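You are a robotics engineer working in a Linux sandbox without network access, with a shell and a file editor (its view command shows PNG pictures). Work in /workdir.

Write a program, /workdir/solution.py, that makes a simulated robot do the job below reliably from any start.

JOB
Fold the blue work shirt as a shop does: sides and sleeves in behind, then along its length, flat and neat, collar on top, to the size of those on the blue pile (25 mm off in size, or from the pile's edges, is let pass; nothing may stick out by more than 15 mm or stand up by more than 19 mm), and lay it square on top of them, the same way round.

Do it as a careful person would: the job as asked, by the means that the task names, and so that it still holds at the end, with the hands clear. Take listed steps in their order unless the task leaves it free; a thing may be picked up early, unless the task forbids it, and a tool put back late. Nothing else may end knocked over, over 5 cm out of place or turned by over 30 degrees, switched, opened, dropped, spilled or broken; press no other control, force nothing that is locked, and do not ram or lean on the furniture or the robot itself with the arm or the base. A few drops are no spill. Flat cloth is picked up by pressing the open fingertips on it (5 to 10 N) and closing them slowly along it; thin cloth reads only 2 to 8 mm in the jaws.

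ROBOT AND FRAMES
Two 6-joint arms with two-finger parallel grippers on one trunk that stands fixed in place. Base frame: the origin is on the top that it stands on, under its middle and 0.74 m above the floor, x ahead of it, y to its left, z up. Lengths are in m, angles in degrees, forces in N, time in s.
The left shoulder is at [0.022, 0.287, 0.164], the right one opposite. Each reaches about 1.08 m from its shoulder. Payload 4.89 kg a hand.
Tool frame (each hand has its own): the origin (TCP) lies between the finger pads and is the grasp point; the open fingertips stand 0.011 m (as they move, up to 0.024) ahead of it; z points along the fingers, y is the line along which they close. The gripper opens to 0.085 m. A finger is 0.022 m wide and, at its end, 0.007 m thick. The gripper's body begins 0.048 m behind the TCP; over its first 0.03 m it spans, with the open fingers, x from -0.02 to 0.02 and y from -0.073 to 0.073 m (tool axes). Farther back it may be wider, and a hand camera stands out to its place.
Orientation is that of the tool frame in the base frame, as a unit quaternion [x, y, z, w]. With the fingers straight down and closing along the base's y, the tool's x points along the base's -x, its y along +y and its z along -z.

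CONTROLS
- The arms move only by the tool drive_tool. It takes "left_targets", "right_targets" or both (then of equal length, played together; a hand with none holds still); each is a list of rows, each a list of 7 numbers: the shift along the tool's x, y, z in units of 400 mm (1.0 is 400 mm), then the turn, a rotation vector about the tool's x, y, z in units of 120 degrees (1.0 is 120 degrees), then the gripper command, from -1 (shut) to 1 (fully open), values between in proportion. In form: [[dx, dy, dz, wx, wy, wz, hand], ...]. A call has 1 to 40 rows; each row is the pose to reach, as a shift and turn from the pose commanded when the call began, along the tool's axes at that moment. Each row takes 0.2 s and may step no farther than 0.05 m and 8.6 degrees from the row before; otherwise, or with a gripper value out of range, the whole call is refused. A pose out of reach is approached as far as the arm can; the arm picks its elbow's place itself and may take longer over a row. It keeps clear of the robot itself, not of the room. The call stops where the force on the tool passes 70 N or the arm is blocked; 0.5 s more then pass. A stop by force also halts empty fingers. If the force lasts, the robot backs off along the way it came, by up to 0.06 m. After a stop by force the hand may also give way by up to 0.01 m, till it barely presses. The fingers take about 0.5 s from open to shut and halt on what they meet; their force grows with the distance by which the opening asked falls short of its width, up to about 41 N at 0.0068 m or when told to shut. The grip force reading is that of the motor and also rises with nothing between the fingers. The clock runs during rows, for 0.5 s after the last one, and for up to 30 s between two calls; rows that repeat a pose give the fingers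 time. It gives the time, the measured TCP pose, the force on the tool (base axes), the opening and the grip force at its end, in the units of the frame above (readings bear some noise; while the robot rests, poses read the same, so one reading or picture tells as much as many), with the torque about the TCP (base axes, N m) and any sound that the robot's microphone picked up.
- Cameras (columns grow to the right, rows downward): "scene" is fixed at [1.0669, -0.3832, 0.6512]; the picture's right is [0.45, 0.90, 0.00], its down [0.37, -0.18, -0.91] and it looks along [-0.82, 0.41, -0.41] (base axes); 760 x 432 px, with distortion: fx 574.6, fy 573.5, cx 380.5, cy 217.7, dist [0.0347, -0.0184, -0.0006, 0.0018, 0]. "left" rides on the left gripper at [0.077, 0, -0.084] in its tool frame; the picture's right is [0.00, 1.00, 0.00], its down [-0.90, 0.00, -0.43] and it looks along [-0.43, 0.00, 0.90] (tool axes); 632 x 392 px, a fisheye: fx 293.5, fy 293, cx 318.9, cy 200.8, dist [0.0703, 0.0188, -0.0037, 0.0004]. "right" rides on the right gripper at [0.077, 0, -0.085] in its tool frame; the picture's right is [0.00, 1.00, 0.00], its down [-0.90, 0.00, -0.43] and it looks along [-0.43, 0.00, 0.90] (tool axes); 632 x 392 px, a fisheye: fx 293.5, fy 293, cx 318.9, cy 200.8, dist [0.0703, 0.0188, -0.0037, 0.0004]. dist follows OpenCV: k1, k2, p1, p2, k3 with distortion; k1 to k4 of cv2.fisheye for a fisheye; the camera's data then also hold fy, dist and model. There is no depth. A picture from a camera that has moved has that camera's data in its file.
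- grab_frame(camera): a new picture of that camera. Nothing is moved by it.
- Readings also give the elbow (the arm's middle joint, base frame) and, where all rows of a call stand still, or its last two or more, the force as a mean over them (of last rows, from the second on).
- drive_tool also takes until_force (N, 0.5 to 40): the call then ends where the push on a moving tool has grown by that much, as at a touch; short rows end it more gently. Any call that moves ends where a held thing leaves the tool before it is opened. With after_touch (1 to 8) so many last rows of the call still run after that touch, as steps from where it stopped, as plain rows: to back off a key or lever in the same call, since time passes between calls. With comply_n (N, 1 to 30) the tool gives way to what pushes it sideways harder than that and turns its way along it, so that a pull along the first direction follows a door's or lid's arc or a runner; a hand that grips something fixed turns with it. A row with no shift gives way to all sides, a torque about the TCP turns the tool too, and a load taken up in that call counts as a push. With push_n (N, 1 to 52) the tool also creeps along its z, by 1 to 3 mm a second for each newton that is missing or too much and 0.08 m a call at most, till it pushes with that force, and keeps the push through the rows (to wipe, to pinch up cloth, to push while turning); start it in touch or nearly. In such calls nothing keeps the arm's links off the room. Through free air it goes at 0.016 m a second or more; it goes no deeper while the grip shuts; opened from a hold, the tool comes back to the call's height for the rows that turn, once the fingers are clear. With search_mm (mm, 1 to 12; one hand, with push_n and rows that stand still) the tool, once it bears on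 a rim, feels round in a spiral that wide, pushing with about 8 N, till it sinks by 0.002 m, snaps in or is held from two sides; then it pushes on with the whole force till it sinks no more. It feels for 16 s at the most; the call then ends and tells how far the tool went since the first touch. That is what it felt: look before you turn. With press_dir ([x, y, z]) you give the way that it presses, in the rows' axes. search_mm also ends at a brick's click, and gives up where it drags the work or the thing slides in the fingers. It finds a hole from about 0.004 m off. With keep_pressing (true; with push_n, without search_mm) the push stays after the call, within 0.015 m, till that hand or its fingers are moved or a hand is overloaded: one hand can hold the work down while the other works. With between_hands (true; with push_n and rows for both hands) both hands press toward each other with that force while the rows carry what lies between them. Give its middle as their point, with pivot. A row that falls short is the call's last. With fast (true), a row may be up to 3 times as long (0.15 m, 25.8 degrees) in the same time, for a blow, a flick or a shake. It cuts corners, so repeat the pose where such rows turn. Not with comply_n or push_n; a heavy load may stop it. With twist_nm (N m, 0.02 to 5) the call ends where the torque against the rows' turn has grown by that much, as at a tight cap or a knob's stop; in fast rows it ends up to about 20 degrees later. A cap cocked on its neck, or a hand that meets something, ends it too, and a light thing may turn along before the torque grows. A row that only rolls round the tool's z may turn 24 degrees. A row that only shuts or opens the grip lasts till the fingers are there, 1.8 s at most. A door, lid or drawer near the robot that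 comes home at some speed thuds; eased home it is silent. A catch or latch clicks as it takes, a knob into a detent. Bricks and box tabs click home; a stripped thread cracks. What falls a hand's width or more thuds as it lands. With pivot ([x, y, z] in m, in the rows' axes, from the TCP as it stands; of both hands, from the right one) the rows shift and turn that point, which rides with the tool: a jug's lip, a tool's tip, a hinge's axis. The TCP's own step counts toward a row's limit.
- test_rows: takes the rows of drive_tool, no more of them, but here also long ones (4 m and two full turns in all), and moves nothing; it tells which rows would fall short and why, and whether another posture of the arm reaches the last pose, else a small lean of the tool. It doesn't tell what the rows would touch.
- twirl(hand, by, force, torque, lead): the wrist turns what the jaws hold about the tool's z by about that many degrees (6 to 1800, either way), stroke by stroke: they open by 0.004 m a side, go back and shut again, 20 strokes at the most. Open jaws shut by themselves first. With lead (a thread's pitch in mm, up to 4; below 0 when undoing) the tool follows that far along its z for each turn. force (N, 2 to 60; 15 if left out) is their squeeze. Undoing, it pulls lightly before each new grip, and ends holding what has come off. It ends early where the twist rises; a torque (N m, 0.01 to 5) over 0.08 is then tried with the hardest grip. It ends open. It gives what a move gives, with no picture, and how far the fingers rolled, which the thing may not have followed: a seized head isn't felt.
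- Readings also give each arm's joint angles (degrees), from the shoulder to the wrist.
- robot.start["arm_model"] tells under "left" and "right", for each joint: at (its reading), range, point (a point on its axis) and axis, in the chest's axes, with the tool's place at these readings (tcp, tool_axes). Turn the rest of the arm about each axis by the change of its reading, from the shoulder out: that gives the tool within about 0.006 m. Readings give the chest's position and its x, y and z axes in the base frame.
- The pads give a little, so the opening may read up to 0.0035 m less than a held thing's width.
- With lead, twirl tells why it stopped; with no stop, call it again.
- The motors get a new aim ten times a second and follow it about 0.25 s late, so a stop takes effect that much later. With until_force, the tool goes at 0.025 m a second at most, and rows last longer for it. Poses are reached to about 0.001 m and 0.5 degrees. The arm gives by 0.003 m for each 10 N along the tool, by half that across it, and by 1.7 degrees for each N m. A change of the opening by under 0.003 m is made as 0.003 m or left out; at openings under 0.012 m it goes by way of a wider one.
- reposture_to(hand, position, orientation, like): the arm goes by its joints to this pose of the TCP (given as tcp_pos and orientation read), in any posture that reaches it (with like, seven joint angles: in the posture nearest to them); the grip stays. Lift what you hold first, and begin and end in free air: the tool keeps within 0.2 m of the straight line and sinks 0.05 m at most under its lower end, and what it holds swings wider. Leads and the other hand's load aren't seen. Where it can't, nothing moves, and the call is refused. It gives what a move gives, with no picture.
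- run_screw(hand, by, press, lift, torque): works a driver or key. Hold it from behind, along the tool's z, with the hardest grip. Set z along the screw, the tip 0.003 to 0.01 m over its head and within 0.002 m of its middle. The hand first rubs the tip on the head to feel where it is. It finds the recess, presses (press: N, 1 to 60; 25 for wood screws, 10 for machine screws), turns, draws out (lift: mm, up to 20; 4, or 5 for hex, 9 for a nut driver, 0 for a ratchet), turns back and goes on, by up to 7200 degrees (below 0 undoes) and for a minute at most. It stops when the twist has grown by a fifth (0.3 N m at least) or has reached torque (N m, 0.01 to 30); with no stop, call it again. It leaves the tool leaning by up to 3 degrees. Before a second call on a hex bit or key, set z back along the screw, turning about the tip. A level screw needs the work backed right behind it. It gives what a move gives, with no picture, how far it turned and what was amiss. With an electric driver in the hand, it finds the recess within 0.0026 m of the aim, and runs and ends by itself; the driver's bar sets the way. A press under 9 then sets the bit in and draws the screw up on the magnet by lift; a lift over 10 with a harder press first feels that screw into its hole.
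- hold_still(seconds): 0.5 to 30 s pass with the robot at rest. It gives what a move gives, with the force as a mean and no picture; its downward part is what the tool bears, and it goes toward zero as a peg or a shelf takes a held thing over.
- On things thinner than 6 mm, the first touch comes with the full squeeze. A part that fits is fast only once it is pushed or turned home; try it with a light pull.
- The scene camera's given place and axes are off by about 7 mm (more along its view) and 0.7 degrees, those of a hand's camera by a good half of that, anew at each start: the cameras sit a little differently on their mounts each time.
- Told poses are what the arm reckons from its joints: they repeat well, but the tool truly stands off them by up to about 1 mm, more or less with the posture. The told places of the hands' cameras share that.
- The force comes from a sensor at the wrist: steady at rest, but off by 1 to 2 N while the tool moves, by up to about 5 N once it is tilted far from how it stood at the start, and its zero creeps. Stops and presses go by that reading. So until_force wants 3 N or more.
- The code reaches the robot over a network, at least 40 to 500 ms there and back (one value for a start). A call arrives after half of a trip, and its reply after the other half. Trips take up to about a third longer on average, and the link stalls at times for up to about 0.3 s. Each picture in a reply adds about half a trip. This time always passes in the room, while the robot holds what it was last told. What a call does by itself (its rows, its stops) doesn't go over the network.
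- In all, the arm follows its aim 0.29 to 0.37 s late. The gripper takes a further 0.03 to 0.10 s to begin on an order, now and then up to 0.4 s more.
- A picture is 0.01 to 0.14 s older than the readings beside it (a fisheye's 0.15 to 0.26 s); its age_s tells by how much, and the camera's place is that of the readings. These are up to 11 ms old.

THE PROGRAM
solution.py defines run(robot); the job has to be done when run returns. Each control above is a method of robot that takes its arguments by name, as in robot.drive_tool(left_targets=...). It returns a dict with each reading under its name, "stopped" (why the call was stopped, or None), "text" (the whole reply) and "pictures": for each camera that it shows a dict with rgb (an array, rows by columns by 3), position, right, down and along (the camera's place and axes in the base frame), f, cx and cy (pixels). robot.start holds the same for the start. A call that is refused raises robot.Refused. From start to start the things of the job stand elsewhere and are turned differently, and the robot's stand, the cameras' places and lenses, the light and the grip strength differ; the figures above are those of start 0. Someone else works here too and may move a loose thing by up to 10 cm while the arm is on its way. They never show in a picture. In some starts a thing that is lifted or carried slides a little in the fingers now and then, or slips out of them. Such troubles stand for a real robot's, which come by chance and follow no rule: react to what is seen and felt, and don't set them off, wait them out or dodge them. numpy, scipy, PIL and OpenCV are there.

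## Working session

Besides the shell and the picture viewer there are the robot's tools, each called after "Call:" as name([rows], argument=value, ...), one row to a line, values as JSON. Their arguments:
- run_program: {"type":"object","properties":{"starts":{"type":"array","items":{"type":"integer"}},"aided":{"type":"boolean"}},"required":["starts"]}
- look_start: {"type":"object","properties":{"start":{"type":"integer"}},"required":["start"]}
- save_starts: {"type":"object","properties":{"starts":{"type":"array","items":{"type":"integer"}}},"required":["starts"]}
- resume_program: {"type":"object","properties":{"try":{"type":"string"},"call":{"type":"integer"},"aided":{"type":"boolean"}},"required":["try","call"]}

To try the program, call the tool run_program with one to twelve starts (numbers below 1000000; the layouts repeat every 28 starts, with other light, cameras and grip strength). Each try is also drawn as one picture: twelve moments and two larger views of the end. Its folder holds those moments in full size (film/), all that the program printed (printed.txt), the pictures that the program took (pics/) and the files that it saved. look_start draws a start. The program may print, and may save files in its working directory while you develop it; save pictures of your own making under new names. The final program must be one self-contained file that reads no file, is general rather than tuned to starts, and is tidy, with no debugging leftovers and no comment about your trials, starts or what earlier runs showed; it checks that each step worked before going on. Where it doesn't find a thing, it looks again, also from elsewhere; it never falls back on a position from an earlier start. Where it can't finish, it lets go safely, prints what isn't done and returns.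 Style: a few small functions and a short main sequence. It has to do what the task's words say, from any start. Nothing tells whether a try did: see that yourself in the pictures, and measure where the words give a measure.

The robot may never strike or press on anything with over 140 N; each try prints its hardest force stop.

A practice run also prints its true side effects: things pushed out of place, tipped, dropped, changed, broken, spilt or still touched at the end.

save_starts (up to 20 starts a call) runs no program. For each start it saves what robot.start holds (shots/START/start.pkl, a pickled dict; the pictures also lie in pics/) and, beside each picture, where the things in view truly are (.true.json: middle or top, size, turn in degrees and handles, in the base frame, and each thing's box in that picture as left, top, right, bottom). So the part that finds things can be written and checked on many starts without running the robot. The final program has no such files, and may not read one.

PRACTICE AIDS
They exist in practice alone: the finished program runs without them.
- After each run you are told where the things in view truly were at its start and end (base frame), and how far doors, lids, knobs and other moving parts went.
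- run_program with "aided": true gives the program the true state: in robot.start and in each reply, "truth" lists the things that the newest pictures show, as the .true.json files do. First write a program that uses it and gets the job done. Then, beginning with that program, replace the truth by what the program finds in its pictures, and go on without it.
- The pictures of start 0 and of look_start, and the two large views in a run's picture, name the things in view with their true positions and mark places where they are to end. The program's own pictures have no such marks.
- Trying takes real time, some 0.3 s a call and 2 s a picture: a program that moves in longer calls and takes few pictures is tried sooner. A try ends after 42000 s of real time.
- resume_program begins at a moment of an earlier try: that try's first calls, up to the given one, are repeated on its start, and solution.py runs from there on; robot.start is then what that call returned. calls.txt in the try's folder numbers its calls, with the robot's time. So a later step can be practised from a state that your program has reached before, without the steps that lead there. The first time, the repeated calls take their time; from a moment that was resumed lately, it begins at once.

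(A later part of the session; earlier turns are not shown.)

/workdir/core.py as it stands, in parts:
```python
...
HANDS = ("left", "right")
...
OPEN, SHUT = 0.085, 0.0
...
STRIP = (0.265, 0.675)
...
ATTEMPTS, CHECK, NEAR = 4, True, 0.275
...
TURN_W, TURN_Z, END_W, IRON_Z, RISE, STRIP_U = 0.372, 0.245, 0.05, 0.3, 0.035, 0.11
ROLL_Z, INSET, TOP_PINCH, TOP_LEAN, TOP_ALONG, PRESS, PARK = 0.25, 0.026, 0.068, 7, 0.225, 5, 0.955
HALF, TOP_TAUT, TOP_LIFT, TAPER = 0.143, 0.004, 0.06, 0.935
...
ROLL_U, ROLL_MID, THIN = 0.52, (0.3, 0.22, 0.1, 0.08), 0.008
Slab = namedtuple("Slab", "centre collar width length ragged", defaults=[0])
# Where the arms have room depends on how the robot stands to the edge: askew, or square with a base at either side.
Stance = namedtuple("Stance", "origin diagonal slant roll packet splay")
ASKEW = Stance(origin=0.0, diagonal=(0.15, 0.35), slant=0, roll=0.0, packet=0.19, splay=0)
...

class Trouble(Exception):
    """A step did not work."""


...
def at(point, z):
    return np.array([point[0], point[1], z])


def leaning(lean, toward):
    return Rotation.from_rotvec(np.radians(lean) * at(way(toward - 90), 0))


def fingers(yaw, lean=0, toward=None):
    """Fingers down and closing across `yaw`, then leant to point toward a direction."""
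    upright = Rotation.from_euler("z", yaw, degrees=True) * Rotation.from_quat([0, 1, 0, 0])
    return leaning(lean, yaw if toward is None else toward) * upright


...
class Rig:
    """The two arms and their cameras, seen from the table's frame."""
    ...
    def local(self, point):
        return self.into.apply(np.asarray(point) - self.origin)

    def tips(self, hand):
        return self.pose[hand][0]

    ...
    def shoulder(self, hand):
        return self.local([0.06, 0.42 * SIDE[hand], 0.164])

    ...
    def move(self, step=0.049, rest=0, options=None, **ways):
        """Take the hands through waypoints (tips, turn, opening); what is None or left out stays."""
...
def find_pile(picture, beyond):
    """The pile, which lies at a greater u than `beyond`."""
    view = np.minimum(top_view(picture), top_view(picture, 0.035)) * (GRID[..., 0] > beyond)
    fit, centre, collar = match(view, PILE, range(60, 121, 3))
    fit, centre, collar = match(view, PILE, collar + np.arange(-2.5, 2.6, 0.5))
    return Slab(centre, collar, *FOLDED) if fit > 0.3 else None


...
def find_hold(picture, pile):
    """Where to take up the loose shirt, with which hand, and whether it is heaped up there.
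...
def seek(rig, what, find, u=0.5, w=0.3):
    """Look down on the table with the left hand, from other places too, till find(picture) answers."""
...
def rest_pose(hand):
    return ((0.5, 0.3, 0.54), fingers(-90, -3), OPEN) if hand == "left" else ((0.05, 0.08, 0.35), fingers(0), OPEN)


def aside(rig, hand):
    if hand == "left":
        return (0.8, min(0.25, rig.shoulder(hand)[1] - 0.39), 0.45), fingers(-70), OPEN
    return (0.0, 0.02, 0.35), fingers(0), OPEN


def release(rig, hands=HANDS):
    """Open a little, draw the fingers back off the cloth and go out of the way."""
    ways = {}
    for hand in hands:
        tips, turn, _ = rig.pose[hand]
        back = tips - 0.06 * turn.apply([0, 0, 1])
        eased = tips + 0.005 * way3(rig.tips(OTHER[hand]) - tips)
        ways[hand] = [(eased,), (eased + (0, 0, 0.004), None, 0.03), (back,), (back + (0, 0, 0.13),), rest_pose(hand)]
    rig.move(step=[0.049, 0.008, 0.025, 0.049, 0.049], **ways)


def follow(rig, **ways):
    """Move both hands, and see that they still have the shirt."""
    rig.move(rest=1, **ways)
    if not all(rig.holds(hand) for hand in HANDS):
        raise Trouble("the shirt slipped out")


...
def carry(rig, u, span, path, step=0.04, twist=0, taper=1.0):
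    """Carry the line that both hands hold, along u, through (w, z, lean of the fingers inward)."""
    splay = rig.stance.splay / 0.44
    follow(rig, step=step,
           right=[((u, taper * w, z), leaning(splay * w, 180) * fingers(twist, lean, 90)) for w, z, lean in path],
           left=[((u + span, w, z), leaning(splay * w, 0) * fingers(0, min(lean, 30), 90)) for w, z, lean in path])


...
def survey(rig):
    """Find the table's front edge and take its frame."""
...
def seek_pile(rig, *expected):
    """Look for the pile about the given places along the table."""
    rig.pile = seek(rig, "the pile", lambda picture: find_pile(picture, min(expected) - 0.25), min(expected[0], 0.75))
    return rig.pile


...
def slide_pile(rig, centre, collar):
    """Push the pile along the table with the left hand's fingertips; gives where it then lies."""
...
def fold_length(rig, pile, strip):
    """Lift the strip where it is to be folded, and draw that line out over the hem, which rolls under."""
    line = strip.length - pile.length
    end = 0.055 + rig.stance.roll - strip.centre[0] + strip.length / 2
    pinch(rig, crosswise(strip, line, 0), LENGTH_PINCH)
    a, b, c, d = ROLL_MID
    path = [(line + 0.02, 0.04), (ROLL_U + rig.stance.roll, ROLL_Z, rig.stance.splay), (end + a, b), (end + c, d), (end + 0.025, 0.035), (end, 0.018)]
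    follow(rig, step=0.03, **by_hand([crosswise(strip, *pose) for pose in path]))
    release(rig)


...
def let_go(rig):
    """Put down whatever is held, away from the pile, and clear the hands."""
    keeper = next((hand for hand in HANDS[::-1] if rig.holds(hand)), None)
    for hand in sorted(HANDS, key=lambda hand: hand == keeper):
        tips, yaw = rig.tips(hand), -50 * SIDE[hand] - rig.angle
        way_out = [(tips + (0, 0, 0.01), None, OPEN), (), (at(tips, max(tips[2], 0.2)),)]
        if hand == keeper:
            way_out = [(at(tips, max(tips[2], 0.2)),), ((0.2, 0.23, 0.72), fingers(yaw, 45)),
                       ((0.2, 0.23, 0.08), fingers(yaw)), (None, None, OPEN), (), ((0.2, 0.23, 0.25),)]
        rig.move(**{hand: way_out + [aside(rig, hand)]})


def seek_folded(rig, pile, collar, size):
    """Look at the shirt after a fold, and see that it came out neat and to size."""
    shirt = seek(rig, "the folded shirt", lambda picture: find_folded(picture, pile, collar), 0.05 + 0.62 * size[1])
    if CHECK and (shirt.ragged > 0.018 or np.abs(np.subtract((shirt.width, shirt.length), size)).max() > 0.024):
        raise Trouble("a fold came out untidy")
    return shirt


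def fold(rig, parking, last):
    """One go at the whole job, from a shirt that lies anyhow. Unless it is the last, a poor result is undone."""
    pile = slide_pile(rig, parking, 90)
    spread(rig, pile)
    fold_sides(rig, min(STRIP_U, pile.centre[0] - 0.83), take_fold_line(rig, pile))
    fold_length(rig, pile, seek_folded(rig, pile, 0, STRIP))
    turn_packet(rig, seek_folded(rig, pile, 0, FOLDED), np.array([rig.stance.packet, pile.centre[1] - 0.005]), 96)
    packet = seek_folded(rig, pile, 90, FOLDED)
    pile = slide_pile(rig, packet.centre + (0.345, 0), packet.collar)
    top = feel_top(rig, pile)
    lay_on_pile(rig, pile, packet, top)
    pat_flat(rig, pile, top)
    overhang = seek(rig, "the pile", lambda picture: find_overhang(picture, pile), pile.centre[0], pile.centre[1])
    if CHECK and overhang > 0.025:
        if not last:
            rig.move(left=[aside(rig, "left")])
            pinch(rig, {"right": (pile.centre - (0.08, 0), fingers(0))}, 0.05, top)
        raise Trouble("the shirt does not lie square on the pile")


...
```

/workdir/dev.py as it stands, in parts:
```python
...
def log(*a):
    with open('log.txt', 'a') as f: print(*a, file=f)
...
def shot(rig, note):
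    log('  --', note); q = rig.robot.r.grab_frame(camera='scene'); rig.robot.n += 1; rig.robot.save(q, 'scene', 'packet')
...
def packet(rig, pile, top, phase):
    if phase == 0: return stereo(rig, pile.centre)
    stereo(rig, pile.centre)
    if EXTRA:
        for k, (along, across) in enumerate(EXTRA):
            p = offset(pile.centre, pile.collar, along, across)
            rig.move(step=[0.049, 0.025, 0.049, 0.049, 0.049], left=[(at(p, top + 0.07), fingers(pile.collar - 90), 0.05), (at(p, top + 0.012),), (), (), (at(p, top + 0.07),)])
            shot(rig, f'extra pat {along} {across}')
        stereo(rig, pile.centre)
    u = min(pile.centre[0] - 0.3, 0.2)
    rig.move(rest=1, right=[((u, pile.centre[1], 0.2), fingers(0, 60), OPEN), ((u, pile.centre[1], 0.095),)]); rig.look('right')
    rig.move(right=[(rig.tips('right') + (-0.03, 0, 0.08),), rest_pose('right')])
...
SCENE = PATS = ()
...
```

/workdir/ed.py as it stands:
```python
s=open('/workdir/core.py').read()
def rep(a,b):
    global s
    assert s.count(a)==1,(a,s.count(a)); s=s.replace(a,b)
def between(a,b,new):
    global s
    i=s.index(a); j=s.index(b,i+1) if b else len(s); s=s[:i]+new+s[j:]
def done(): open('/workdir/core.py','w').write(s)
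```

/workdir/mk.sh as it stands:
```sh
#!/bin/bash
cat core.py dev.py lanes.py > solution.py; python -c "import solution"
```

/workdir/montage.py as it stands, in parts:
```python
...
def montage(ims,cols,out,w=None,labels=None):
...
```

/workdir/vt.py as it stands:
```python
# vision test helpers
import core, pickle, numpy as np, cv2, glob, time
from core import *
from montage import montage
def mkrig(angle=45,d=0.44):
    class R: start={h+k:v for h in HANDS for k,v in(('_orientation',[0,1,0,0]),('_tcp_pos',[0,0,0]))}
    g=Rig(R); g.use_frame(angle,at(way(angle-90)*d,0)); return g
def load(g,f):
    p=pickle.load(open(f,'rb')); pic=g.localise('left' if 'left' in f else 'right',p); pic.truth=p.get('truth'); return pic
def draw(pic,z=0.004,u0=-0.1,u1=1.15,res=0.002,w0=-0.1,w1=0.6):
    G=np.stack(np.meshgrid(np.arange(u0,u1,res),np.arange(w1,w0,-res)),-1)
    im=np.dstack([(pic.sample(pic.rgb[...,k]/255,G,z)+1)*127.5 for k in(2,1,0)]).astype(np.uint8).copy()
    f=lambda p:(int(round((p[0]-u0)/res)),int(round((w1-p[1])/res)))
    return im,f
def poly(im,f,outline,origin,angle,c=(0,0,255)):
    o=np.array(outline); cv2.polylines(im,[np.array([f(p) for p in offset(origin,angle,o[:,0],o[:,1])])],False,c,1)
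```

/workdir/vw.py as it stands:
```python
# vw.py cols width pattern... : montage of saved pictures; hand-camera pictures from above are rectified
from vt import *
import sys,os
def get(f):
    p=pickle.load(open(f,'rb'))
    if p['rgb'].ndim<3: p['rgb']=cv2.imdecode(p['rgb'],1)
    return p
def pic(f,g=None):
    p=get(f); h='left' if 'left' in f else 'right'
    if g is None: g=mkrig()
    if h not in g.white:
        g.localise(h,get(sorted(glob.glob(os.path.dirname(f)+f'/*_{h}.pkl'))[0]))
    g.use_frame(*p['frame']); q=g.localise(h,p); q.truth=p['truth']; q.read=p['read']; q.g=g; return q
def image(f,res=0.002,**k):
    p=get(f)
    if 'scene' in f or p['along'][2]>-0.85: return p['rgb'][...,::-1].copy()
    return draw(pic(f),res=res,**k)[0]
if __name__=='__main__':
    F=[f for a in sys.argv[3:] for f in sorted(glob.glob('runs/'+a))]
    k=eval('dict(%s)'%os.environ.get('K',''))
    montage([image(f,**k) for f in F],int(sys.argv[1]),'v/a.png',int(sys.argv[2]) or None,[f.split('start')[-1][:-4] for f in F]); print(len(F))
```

```bash
cd /workdir && cat > e.py <<'E'
from ed import *
between('Stance = namedtuple','\n\nclass Trouble','''Stance = namedtuple("Stance", "origin aside diagonal slant roll packet splay")
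ASKEW = Stance(origin=0.0, aside=(0.8, 0.25), diagonal=(0.15, 0.35), slant=0, roll=0.0, packet=0.19, splay=0)
SQUARE = Stance(origin=-0.41, aside=(0.75, 0.0), diagonal=(-0.04, 0.17), slant=24, roll=0.15, packet=0.16, splay=40)
''')
between('def aside(','def release','''def aside(rig, hand):
    return (at(rig.stance.aside, 0.45), fingers(-70), OPEN) if hand == "left" else ((0.0, 0.02, 0.35), fingers(0), OPEN)


''')
between('    a, b, c, d = ROLL_MID','    follow(rig, step=0.03, **by_hand','''    lean = rig.stance.splay
    path = [(line + 0.02, 0.04, 0), (ROLL_U + rig.stance.roll, ROLL_Z, lean)]
    path += [(end + left, z, -lean / 4) for left, z in ((0.3, 0.22), (0.1, 0.08), (0.025, 0.035), (0, 0.018))]
''')
rep('''            way_out = [(at(tips, max(tips[2], 0.2)),), ((0.2, 0.23, 0.72), fingers(yaw, 45)),
                       ((0.2, 0.23, 0.08), fingers(yaw)), (None, None, OPEN), (), ((0.2, 0.23, 0.25),)]
''','''            way_out = [(at(tips, max(tips[2], 0.2)),), (at(place, 0.72), fingers(yaw, 45)),
                       (at(place, 0.08), fingers(yaw)), (None, None, OPEN), (), (at(place, 0.25),)]
''')
rep('''    for hand in sorted(HANDS, key''','''    place = rig.local([0.28, 0, 0])[0], 0.23
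    for hand in sorted(HANDS, key''')
done()
E
python e.py && K="NOSH=1,FLIPS=1,OVER=1,HOLDS=[((0.61,0.28),'right',True),((0.45,0.08),'left',False),((0.41,0.23),'right',True)],LENS=[0.48,0.65,0.6]" python mock.py 5 | cut -c1-200
cat > x3.py <<'E'

def _run(robot):
    rig = Rig(robot); survey(rig)
    home = seek_pile(rig, 0.6 - rig.stance.origin, 0.45)
    parking = np.array([seek(rig, "the table", find_parking, 0.6), min(home.centre[1], rig.shoulder("left")[1] - 0.27)])
    log('parking', parking, rig.angle, rig.origin)
    pile = slide_pile(rig, parking, 90)
    seek(rig, "the shirt", lambda picture: find_hold(picture, pile), 0.36)
    if rig.stance is SQUARE:
        Rig.holds = lambda s, h: True
        try:
            sp = 40 / 0.44
            rig.move(left=[aside(rig, 'left')])
            rig.move(right=[((0.1, w, z), leaning(sp * w, 180) * fingers(30, lean, 90), SHUT) for w, z, lean in [(0.0, 0.48, 0), (0.38, 0.09, 15), (0.44, 0.018, 30)]])
            shot(rig, 'layout')
            release(rig, ('right',))
            carry(rig, 0.11, 0.62, [(-0.04, IRON_Z, 0), (0.2, (IRON_Z + TURN_Z) / 2, 30), (TURN_W, TURN_Z, 48)], taper=TAPER)
            shot(rig, 'turn')
            rig.move(**{h: [rest_pose(h)] for h in HANDS})
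            strip = Slab(np.array([0.44, 0.17]), 0, 0.28, 0.69)
            globals()['pinch'] = lambda rig, places, o: rig.move(**{h: [(at(p, 0.2), t, SHUT)] for h, (p, t) in places.items()})
            c = crosswise; globals()['crosswise'] = lambda s, a, z, l=0: c(s, a, max(z, 0.15 * (a > 0.3)), l)
            fold_length(rig, pile, strip)
        except Trouble as e:
            log('TROUBLE', e, rig.state['text']); rig.move(**{h: [(at(rig.tips(h), 0.25),), rest_pose(h)] for h in HANDS})
    slide_pile(rig, home.centre, home.collar)
COMMON = dict(SCENE=())
LANES = {}
E
cat core.py dev.py x3.py > solution.py; python -c "import solution"
```

```text
NEAR fold:773>spread:641>take_diagonal:615>pick_up:555 {'arms ujoint-fingers': (0.016, 5)} of 5
NEAR fold:773>spread:641>take_diagonal:615>pick_up:560 {'arms ujoint-fingers': (0.02, 1)} of 3
NEAR fold:773>spread:648>lay_out:655>carry:464>follow:452 {'own right ujoint-fingers': (0.01, 21)} of 23
NEAR fold:773>spread:648>lay_out:656>release:447 {'own right ujoint-fingers': (0.016, 3)} of 23
NEAR fold:774>take_fold_line:667>lay_out:655>carry:464>follow:452 {'own right ujoint-fingers': (0.01, 21)} of 23
NEAR fold:774>take_fold_line:667>lay_out:656>release:447 {'own right ujoint-fingers': (0.016, 3)} of 23
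Starting afresh: the shirt does not lie square on the pile
NEAR fold:773>spread:648>lay_out:655>carry:464>follow:452 {'own right ujoint-fingers': (0.01, 21)} of 23
NEAR fold:773>spread:648>lay_out:656>release:447 {'own right ujoint-fingers': (0.016, 3)} of 23
start 5 calls 181 time 596 {'survey': 5, 'seek_pile>seek': 2, 'seek': 2, 'fold>slide_pile': 79, 'fold>spread': 200, 'fold>take_fold_line': 36, 'fold>fold_sides': 37, 'fold>seek_folded': 10, 'fold>fold
```

Call:
run_program(starts=[5,12,22,10], aided=true)

```text
start 5: the program ran to its end; ended at 88 s after 36 calls; force stops 0; side effects: none; picture: runs/027_start5/film.png
truly, at the start (base frame, m): blue work shirt middle [0.217, 0.201, 0.045], its own corners (two of the hem, then the upper outer ends) [[0.213, 0.189, 0.055], [0.303, 0.193, 0.002], [0.236, 0.181, 0.001], [0.243, 0.324, 0.001]], the middle of its top edge [0.23, 0.237, 0.004], 13% lying open; folded blue work shirt middle [0.259, 0.667, 0.029], turned 89.0 degrees; folded blue work shirt middle [0.254, 0.677, 0.009], turned 87.0 degrees
truly, at the end (base frame, m): blue work shirt middle [0.217, 0.201, 0.045], its own corners (two of the hem, then the upper outer ends) [[0.213, 0.189, 0.055], [0.303, 0.193, 0.002], [0.236, 0.181, 0.001], [0.243, 0.324, 0.001]], the middle of its top edge [0.23, 0.237, 0.004], 13% lying open

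start 12: the program ran to its end; ended at 88 s after 36 calls; force stops 0; side effects: none; picture: runs/027_start12/film.png
truly, at the start (base frame, m): blue work shirt middle [0.286, 0.141, 0.045], its own corners (two of the hem, then the upper outer ends) [[0.286, 0.13, 0.055], [0.371, 0.16, 0.001], [0.31, 0.129, 0.001], [0.275, 0.267, 0.001]], the middle of its top edge [0.287, 0.18, 0.004], 13% lying open; folded blue work shirt middle [0.291, 0.659, 0.029], turned 91.0 degrees; folded blue work shirt middle [0.284, 0.666, 0.009], turned 89.0 degrees
truly, at the end (base frame, m): blue work shirt middle [0.286, 0.141, 0.045], its own corners (two of the hem, then the upper outer ends) [[0.286, 0.13, 0.055], [0.371, 0.16, 0.001], [0.31, 0.129, 0.001], [0.275, 0.267, 0.001]], the middle of its top edge [0.287, 0.18, 0.004], 13% lying open

start 22: the program ran to its end; ended at 55 s after 26 calls; force stops 0; side effects: none; picture: runs/027_start22/film.png
truly, at the start (base frame, m): blue work shirt middle [0.206, -0.061, 0.045], its own corners (two of the hem, then the upper outer ends) [[0.197, -0.068, 0.055], [0.277, -0.11, 0.002], [0.213, -0.087, 0.001], [0.29, 0.033, 0.001]], the middle of its top edge [0.236, -0.035, 0.004], 13% lying open; folded blue work shirt middle [0.442, 0.207, 0.029], turned 43.0 degrees; folded blue work shirt middle [0.446, 0.218, 0.009], turned 41.0 degrees
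truly, at the end (base frame, m): blue work shirt middle [0.206, -0.061, 0.045], its own corners (two of the hem, then the upper outer ends) [[0.197, -0.068, 0.055], [0.277, -0.11, 0.002], [0.213, -0.087, 0.001], [0.29, 0.033, 0.001]], the middle of its top edge [0.236, -0.035, 0.004], 13% lying open

start 10: the program ran to its end; ended at 53 s after 26 calls; force stops 0; side effects: none; picture: runs/027_start10/film.png
truly, at the start (base frame, m): blue work shirt middle [0.251, -0.076, 0.045], its own corners (two of the hem, then the upper outer ends) [[0.241, -0.083, 0.055], [0.317, -0.132, 0.002], [0.255, -0.102, 0.001], [0.343, 0.009, 0.001]], the middle of its top edge [0.282, -0.054, 0.004], 13% lying open; folded blue work shirt middle [0.505, 0.28, 0.029], turned 39.0 degrees; folded blue work shirt middle [0.512, 0.292, 0.009], turned 36.0 degrees
truly, at the end (base frame, m): blue work shirt middle [0.251, -0.076, 0.045], its own corners (two of the hem, then the upper outer ends) [[0.241, -0.083, 0.055], [0.317, -0.132, 0.002], [0.255, -0.102, 0.001], [0.343, 0.009, 0.001]], the middle of its top edge [0.282, -0.054, 0.004], 13% lying open
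```

```bash
cd /workdir && cat > pt.py <<'E'
# pile truth per look
from vw import *
for d in sorted(glob.glob('runs/'+sys.argv[1]+'*')):
    print(d, open(d+'/printed.txt').read()[:200])
    for f in sorted(glob.glob(d+'/*pile_left.pkl')):
        p=pic(f); g=p.g; s=find_pile(p,0.35 if g.angle<70 else 0.2)
        print('  ',f[-24:],s and (s.centre.round(3),s.collar),[(g.local(t['middle'])[:2].round(3).tolist(),round(t['turn_deg']-g.angle+90) if 'turn_deg' in t else [t[k] for k in t if 'turn' in k]) for t in p.truth or [] if t['name'].startswith('folded')])
E
python pt.py 027; grep -h -E "TROUBLE|parking|stopped|short|find_hold" runs/027_*/log.txt | cut -c1-400; K="u0=-0.1,u1=1.4,res=0.003" python vw.py 3 500 '027_start5/0[0-4]*[ke]_left.pkl' '027_start5/*scene.pkl' '027_start12/*scene.pkl'
```

```text
runs/027_start10 
runs/027_start12 
runs/027_start22 
runs/027_start5 
    find_parking 0.955
parking [0.955      0.24147117] 44.94092011292579 [ 0.28334992 -0.28393487  0.        ]
    find_hold (array([0.124, 0.158]), 'right', True)
    find_parking 0.955
parking [0.955      0.21320698] 90.05498187625614 [ 0.54400318 -0.40947816  0.        ]
    find_hold (array([0.559, 0.254]), 'right', True)
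    find_parking 0.9360000000000015
parking [0.936      0.23014833] 45.489172277402766 [ 0.28082291 -0.27606825  0.        ]
    find_hold (array([0.107, 0.201]), 'right', True)
    find_parking 0.955
parking [0.955      0.17131357] 90.145635170827 [ 0.50342145 -0.40872172  0.        ]
    find_hold (array([0.615, 0.274]), 'right', True)
4
```

View /workdir/v/a.png

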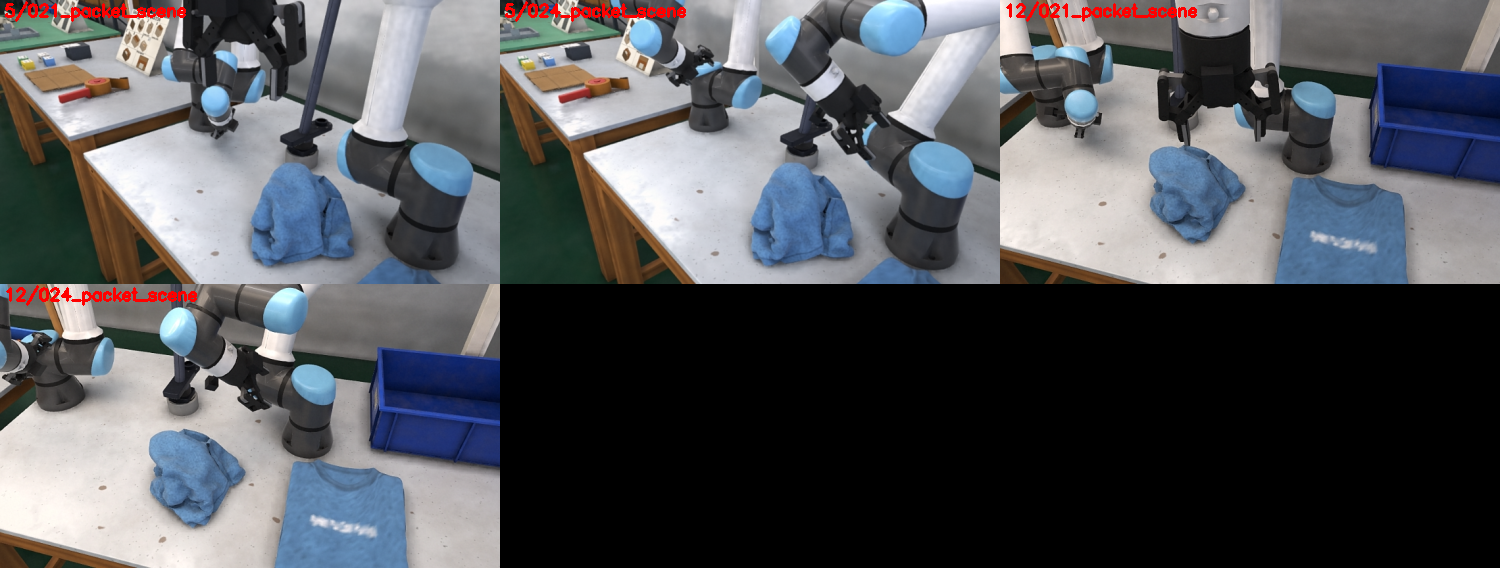

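```bash
cd /workdir && sed -i "s#d+'/\*pile_left.pkl')):#d+'/*_left.pkl')):\n        if 'seek_pile' not in get(f)['where']: continue#" pt.py && python pt.py 027; python - <<'E'
from vw import *
F=[f for d in ('5','12') for f in sorted(glob.glob(f'runs/027_start{d}/*_left.pkl'))]
F=[F[i] for i in (1,2,4,5,len(F)//2+4,len(F)//2+5)]
montage([draw(pic(f),res=0.003,u1=1.4)[0] for f in F],3,'v/a.png',None,[f[14:] for f in F])
E
```

```text
runs/027_start10 
   tart10/006__run_left.pkl (array([0.556, 0.241]), np.float64(83.0)) []
   tart10/010__run_left.pkl (array([0.553, 0.242]), np.float64(83.5)) []
   tart10/016__run_left.pkl (array([0.948, 0.237]), np.float64(90.0)) []
   tart10/020__run_left.pkl (array([0.948, 0.237]), np.float64(90.0)) []
   tart10/026__run_left.pkl (array([0.557, 0.242]), np.float64(84.5)) []
runs/027_start12 
   tart12/006__run_left.pkl (array([1.071, 0.252]), np.float64(90.0)) []
   tart12/010__run_left.pkl (array([1.071, 0.252]), np.float64(90.0)) []
   tart12/016__run_left.pkl (array([0.954, 0.219]), np.float64(90.0)) []
   tart12/030__run_left.pkl (array([0.956, 0.219]), np.float64(92.0)) []
   tart12/036__run_left.pkl (array([1.068, 0.249]), np.float64(89.5)) []
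runs/027_start22 
   tart22/006__run_left.pkl (array([0.463, 0.23 ]), np.float64(87.5)) []
   tart22/010__run_left.pkl (array([0.46, 0.23]), np.float64(87.5)) []
   tart22/016__run_left.pkl (array([0.93 , 0.237]), np.float64(90.5)) []
   tart22/020__run_left.pkl (array([0.933, 0.234]), np.float64(90.0)) []
   tart22/026__run_left.pkl (array([0.471, 0.231]), np.float64(89.5)) []
runs/027_start5 
   start5/006__run_left.pkl (array([1.082, 0.236]), np.float64(88.0)) []
   start5/010__run_left.pkl (array([1.082, 0.236]), np.float64(88.0)) []
   start5/016__run_left.pkl (array([0.96 , 0.177]), np.float64(90.0)) []
   start5/030__run_left.pkl (array([0.963, 0.177]), np.float64(90.0)) []
   start5/036__run_left.pkl (array([1.078, 0.224]), np.float64(87.5)) []
```

View /workdir/v/a.png

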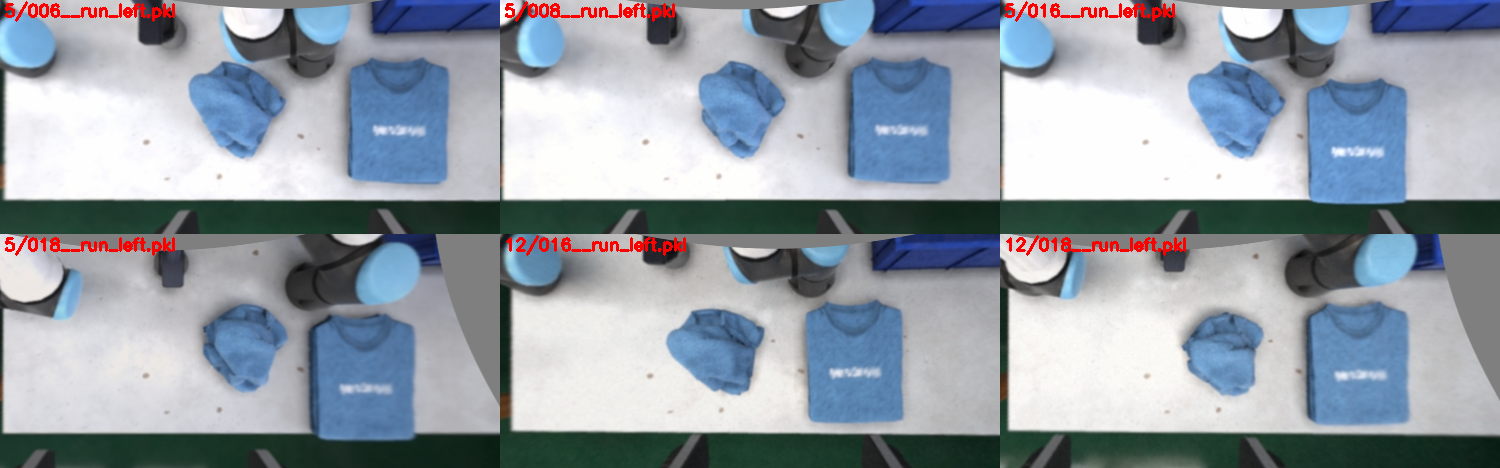

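```bash
cd /workdir && cat > e.py <<'E'
from ed import *
rep('rig.shoulder("left")[1] - 0.27)','rig.shoulder("left")[1] - 0.265)')
rep('def seek_folded(rig, pile, collar, size):','def seek_folded(rig, pile, collar, size, ragged=0.018):')
rep('shirt.ragged > 0.018 or','shirt.ragged > ragged or')
rep('seek_folded(rig, pile, 0, STRIP)','seek_folded(rig, pile, 0, STRIP, 0.024)')
done()
E
python e.py; sed -i "s/^    u = min(pile.centre\[0\] - 0.3, 0.2)/    if rig.stance is SQUARE: return\n&/" dev.py
cat > lanes.py <<'E'
COMMON = dict(SCENE=(), ATTEMPTS=2)
SC = ('lay_diagonal>follow', 'carry>follow', 'fold_length>follow', 'lay_on_pile>follow', 'release')
LANES = {
    285: dict(SCENE=SC), 292: dict(SCENE=SC),
    294: dict(FAIL_OVER=1),
    295: dict(FAIL_PACKET=1),
    296: dict(FAIL_STRIP=1),
}
E
./mk.sh; python mock.py 5 3 | cut -c1-150; cp core.py core_v7.py
```

```text
NEAR fold:773>spread:641>take_diagonal:615>pick_up:555 {'arms ujoint-fingers': (0.016, 5)} of 5
NEAR fold:773>spread:641>take_diagonal:615>pick_up:560 {'arms ujoint-fingers': (0.02, 1)} of 3
NEAR fold:773>spread:648>lay_out:655>carry:464>follow:452 {'own right ujoint-fingers': (0.01, 21)} of 23
NEAR fold:773>spread:648>lay_out:656>release:447 {'own right ujoint-fingers': (0.016, 3)} of 23
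NEAR fold:776>turn_packet:712 {'arms cam-ujoint': (0.015, 1)} of 15
start 5 calls 82 time 265 {'survey': 5, 'seek_pile>seek': 2, 'seek': 2, 'fold>slide_pile': 38, 'fold>spread': 68, 'fold>take_fold_line': 7, 'fold>fold
start 3 calls 75 time 238 {'survey': 5, 'seek_pile>seek': 2, 'seek': 1, 'fold>slide_pile': 38, 'fold>spread': 64, 'fold>take_fold_line': 7, 'fold>fold
```

Call:
run_program(starts=[285,292,294,295,296,297,300,301,302,304,305,307], aided=true)

```text
start 285: the program ran to its end; ended at 268 s after 107 calls; force stops 2, the hardest at 80 N; side effects: shirt pile was pushed out of place; shirt pile is still touched; work shirt is still touched; picture: runs/028_start285/film.png
truly, at the start (base frame, m): blue work shirt middle [0.217, 0.201, 0.045], its own corners (two of the hem, then the upper outer ends) [[0.213, 0.189, 0.055], [0.303, 0.193, 0.002], [0.236, 0.181, 0.001], [0.243, 0.324, 0.001]], the middle of its top edge [0.23, 0.237, 0.004], 13% lying open
truly, at the end (base frame, m): blue work shirt middle [0.42, 0.039, 0.801], its own corners (two of the hem, then the upper outer ends) [[0.44, 0.01, 0.58], [0.421, 0.058, 0.726], [0.415, -0.009, 0.766], [0.486, -0.001, 0.556]], the middle of its top edge [0.365, 0.084, 0.675], 9% lying open
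Starting afresh: stopped in row 9 (left hand): the force on the tool passed its limit at 80 N (the readings are from after the stop); the commanded pose is now the measured one
Not done: stopped in row 15 (right hand): the force on the tool passed its limit at 79 N (the readings are from after the stop); the commanded pose is now the measured one
Not done: a move fell short

start 292: the program ran to its end; ended at 385 s after 149 calls; force stops 0; side effects: none; picture: runs/028_start292/film.png
truly, at the start (base frame, m): blue work shirt middle [0.286, 0.141, 0.045], its own corners (two of the hem, then the upper outer ends) [[0.286, 0.13, 0.055], [0.371, 0.16, 0.001], [0.31, 0.129, 0.001], [0.275, 0.267, 0.001]], the middle of its top edge [0.287, 0.18, 0.004], 13% lying open; folded blue work shirt middle [0.291, 0.659, 0.029], turned 91.0 degrees; folded blue work shirt middle [0.284, 0.666, 0.009], turned 89.0 degrees
truly, at the end (base frame, m): blue work shirt middle [0.32, 0.653, 0.05], its own corners (two of the hem, then the upper outer ends) [[0.184, 0.614, 0.045], [0.203, 0.728, 0.04], [0.247, 0.601, 0.058], [0.252, 0.707, 0.047]], the middle of its top edge [0.131, 0.65, 0.041], 30% lying open

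start 294: the program ran to its end; ended at 431 s after 163 calls; force stops 0; side effects: none; picture: runs/028_start294/film.png
truly, at the start (base frame, m): blue work shirt middle [0.27, -0.083, 0.045], its own corners (two of the hem, then the upper outer ends) [[0.263, -0.093, 0.055], [0.351, -0.113, 0.002], [0.283, -0.106, 0.001], [0.328, 0.029, 0.001]], the middle of its top edge [0.292, -0.051, 0.004], 13% lying open; folded blue work shirt middle [0.608, 0.367, 0.029], turned 43.0 degrees; folded blue work shirt middle [0.612, 0.379, 0.009], turned 40.0 degrees
truly, at the end (base frame, m): blue work shirt middle [0.396, 0.065, 0.024], its own corners (two of the hem, then the upper outer ends) [[0.374, 0.017, 0.008], [0.374, -0.035, 0.005], [0.516, 0.128, 0.001], [0.239, 0.046, 0.001]], the middle of its top edge [0.384, 0.184, 0.002], 20% lying open
Starting afresh: the shirt does not lie square on the pile
Not done: the shirt's lowest tip could not be taken

start 295: the program ran to its end; ended at 629 s after 228 calls; force stops 0; side effects: none; picture: runs/028_start295/film.png
truly, at the start (base frame, m): blue work shirt middle [0.385, -0.069, 0.045], its own corners (two of the hem, then the upper outer ends) [[0.377, -0.078, 0.055], [0.463, -0.106, 0.002], [0.396, -0.093, 0.001], [0.452, 0.037, 0.001]], the middle of its top edge [0.409, -0.039, 0.004], 13% lying open; folded blue work shirt middle [0.767, 0.351, 0.029], turned 45.0 degrees; folded blue work shirt middle [0.769, 0.361, 0.009], turned 43.0 degrees
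truly, at the end (base frame, m): blue work shirt middle [0.788, 0.321, 0.05], its own corners (two of the hem, then the upper outer ends) [[0.628, 0.338, 0.041], [0.784, 0.445, 0.041], [0.707, 0.346, 0.054], [0.752, 0.421, 0.04]], the middle of its top edge [0.646, 0.455, 0.042], 30% lying open
Starting afresh: forced

start 296: the program ran to its end; ended at 454 s after 173 calls; force stops 0; side effects: none; picture: runs/028_start296/film.png
truly, at the start (base frame, m): blue work shirt middle [0.404, -0.038, 0.045], its own corners (two of the hem, then the upper outer ends) [[0.397, -0.048, 0.055], [0.486, -0.065, 0.002], [0.418, -0.061, 0.001], [0.458, 0.076, 0.001]], the middle of its top edge [0.425, -0.005, 0.004], 13% lying open; folded blue work shirt middle [0.719, 0.329, 0.029], turned 37.0 degrees; folded blue work shirt middle [0.725, 0.339, 0.009], turned 34.0 degrees
truly, at the end (base frame, m): blue work shirt middle [0.727, 0.316, 0.052], its own corners (two of the hem, then the upper outer ends) [[0.581, 0.331, 0.044], [0.758, 0.397, 0.041], [0.65, 0.349, 0.063], [0.685, 0.389, 0.054]], the middle of its top edge [0.603, 0.459, 0.041], 30% lying open
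Starting afresh: forced

start 297: the program ran to its end; ended at 277 s after 104 calls; force stops 0; side effects: none; picture: runs/028_start297/film.png
truly, at the start (base frame, m): blue work shirt middle [0.326, -0.051, 0.045], its own corners (two of the hem, then the upper outer ends) [[0.317, -0.059, 0.055], [0.396, -0.102, 0.002], [0.332, -0.077, 0.001], [0.412, 0.041, 0.001]], the middle of its top edge [0.356, -0.026, 0.004], 13% lying open; folded blue work shirt middle [0.697, 0.346, 0.029], turned 45.0 degrees; folded blue work shirt middle [0.698, 0.357, 0.009], turned 43.0 degrees
truly, at the end (base frame, m): blue work shirt middle [0.718, 0.324, 0.05], its own corners (two of the hem, then the upper outer ends) [[0.592, 0.373, 0.041], [0.699, 0.461, 0.041], [0.623, 0.359, 0.057], [0.708, 0.419, 0.049]], the middle of its top edge [0.571, 0.458, 0.041], 30% lying open

start 300: the program ran to its end; ended at 267 s after 104 calls; force stops 0; side effects: none; picture: runs/028_start300/film.png
truly, at the start (base frame, m): blue work shirt middle [0.363, -0.051, 0.045], its own corners (two of the hem, then the upper outer ends) [[0.352, -0.056, 0.055], [0.421, -0.115, 0.002], [0.364, -0.077, 0.001], [0.466, 0.022, 0.001]], the middle of its top edge [0.397, -0.032, 0.004], 13% lying open; folded blue work shirt middle [0.63, 0.248, 0.029], turned 46.0 degrees; folded blue work shirt middle [0.631, 0.258, 0.009], turned 43.0 degrees
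truly, at the end (base frame, m): blue work shirt middle [0.633, 0.247, 0.05], its own corners (two of the hem, then the upper outer ends) [[0.521, 0.318, 0.045], [0.581, 0.372, 0.044], [0.542, 0.266, 0.055], [0.6, 0.341, 0.046]], the middle of its top edge [0.478, 0.366, 0.041], 29% lying open

start 301: the program ran to its end; ended at 291 s after 104 calls; force stops 0; side effects: none; picture: runs/028_start301/film.png
truly, at the start (base frame, m): blue work shirt middle [0.323, 0.051, 0.045], its own corners (two of the hem, then the upper outer ends) [[0.312, 0.046, 0.055], [0.379, -0.015, 0.002], [0.323, 0.024, 0.001], [0.428, 0.12, 0.001]], the middle of its top edge [0.357, 0.068, 0.004], 13% lying open; folded blue work shirt middle [0.569, 0.269, 0.029], turned 50.0 degrees; folded blue work shirt middle [0.568, 0.274, 0.009], turned 48.0 degrees
truly, at the end (base frame, m): blue work shirt middle [0.581, 0.26, 0.051], its own corners (two of the hem, then the upper outer ends) [[0.462, 0.32, 0.041], [0.576, 0.372, 0.041], [0.486, 0.277, 0.057], [0.546, 0.348, 0.052]], the middle of its top edge [0.439, 0.382, 0.041], 29% lying open

start 302: the program ran to its end; ended at 390 s after 124 calls; force stops 0; side effects: none; picture: runs/028_start302/film.png
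truly, at the start (base frame, m): blue work shirt middle [0.206, -0.061, 0.045], its own corners (two of the hem, then the upper outer ends) [[0.197, -0.068, 0.055], [0.277, -0.11, 0.002], [0.213, -0.087, 0.001], [0.29, 0.033, 0.001]], the middle of its top edge [0.236, -0.035, 0.004], 13% lying open; folded blue work shirt middle [0.442, 0.207, 0.029], turned 43.0 degrees; folded blue work shirt middle [0.446, 0.218, 0.009], turned 41.0 degrees
truly, at the end (base frame, m): blue work shirt middle [0.461, 0.211, 0.052], its own corners (two of the hem, then the upper outer ends) [[0.329, 0.234, 0.041], [0.469, 0.326, 0.051], [0.394, 0.286, 0.046], [0.438, 0.273, 0.05]], the middle of its top edge [0.321, 0.342, 0.043], 29% lying open

start 304: the program ran to its end; ended at 277 s after 104 calls; force stops 0; side effects: none; picture: runs/028_start304/film.png
truly, at the start (base frame, m): blue work shirt middle [0.34, -0.034, 0.045], its own corners (two of the hem, then the upper outer ends) [[0.331, -0.041, 0.055], [0.409, -0.087, 0.002], [0.346, -0.06, 0.001], [0.429, 0.056, 0.001]], the middle of its top edge [0.371, -0.01, 0.004], 13% lying open; folded blue work shirt middle [0.695, 0.353, 0.029], turned 50.0 degrees; folded blue work shirt middle [0.693, 0.359, 0.009], turned 47.0 degrees
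truly, at the end (base frame, m): blue work shirt middle [0.69, 0.341, 0.05], its own corners (two of the hem, then the upper outer ends) [[0.538, 0.339, 0.043], [0.666, 0.49, 0.041], [0.593, 0.357, 0.05], [0.649, 0.424, 0.051]], the middle of its top edge [0.534, 0.477, 0.041], 31% lying open

start 305: the program ran to its end; ended at 477 s after 188 calls; force stops 0; side effects: none; picture: runs/028_start305/film.png
truly, at the start (base frame, m): blue work shirt middle [0.286, -0.088, 0.045], its own corners (two of the hem, then the upper outer ends) [[0.275, -0.093, 0.055], [0.34, -0.155, 0.001], [0.285, -0.115, 0.001], [0.392, -0.021, 0.001]], the middle of its top edge [0.321, -0.071, 0.004], 13% lying open
truly, at the end (base frame, m): blue work shirt middle [0.695, 0.298, 0.051], its own corners (two of the hem, then the upper outer ends) [[0.565, 0.341, 0.044], [0.678, 0.403, 0.042], [0.624, 0.343, 0.055], [0.679, 0.382, 0.059]], the middle of its top edge [0.572, 0.443, 0.041], 31% lying open
Starting afresh: the shirt's lowest tip could not be taken

start 307: the program ran to its end; ended at 319 s after 114 calls; force stops 0; side effects: none; picture: runs/028_start307/film.png
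truly, at the start (base frame, m): blue work shirt middle [0.28, -0.022, 0.045], its own corners (two of the hem, then the upper outer ends) [[0.271, -0.03, 0.055], [0.355, -0.064, 0.002], [0.289, -0.047, 0.001], [0.353, 0.08, 0.001]], the middle of its top edge [0.306, 0.007, 0.004], 13% lying open; folded blue work shirt middle [0.609, 0.333, 0.029], turned 49.0 degrees; folded blue work shirt middle [0.608, 0.339, 0.009], turned 47.0 degrees
truly, at the end (base frame, m): blue work shirt middle [0.609, 0.329, 0.051], its own corners (two of the hem, then the upper outer ends) [[0.485, 0.351, 0.041], [0.577, 0.461, 0.041], [0.509, 0.334, 0.058], [0.606, 0.439, 0.053]], the middle of its top edge [0.443, 0.433, 0.041], 28% lying open
```

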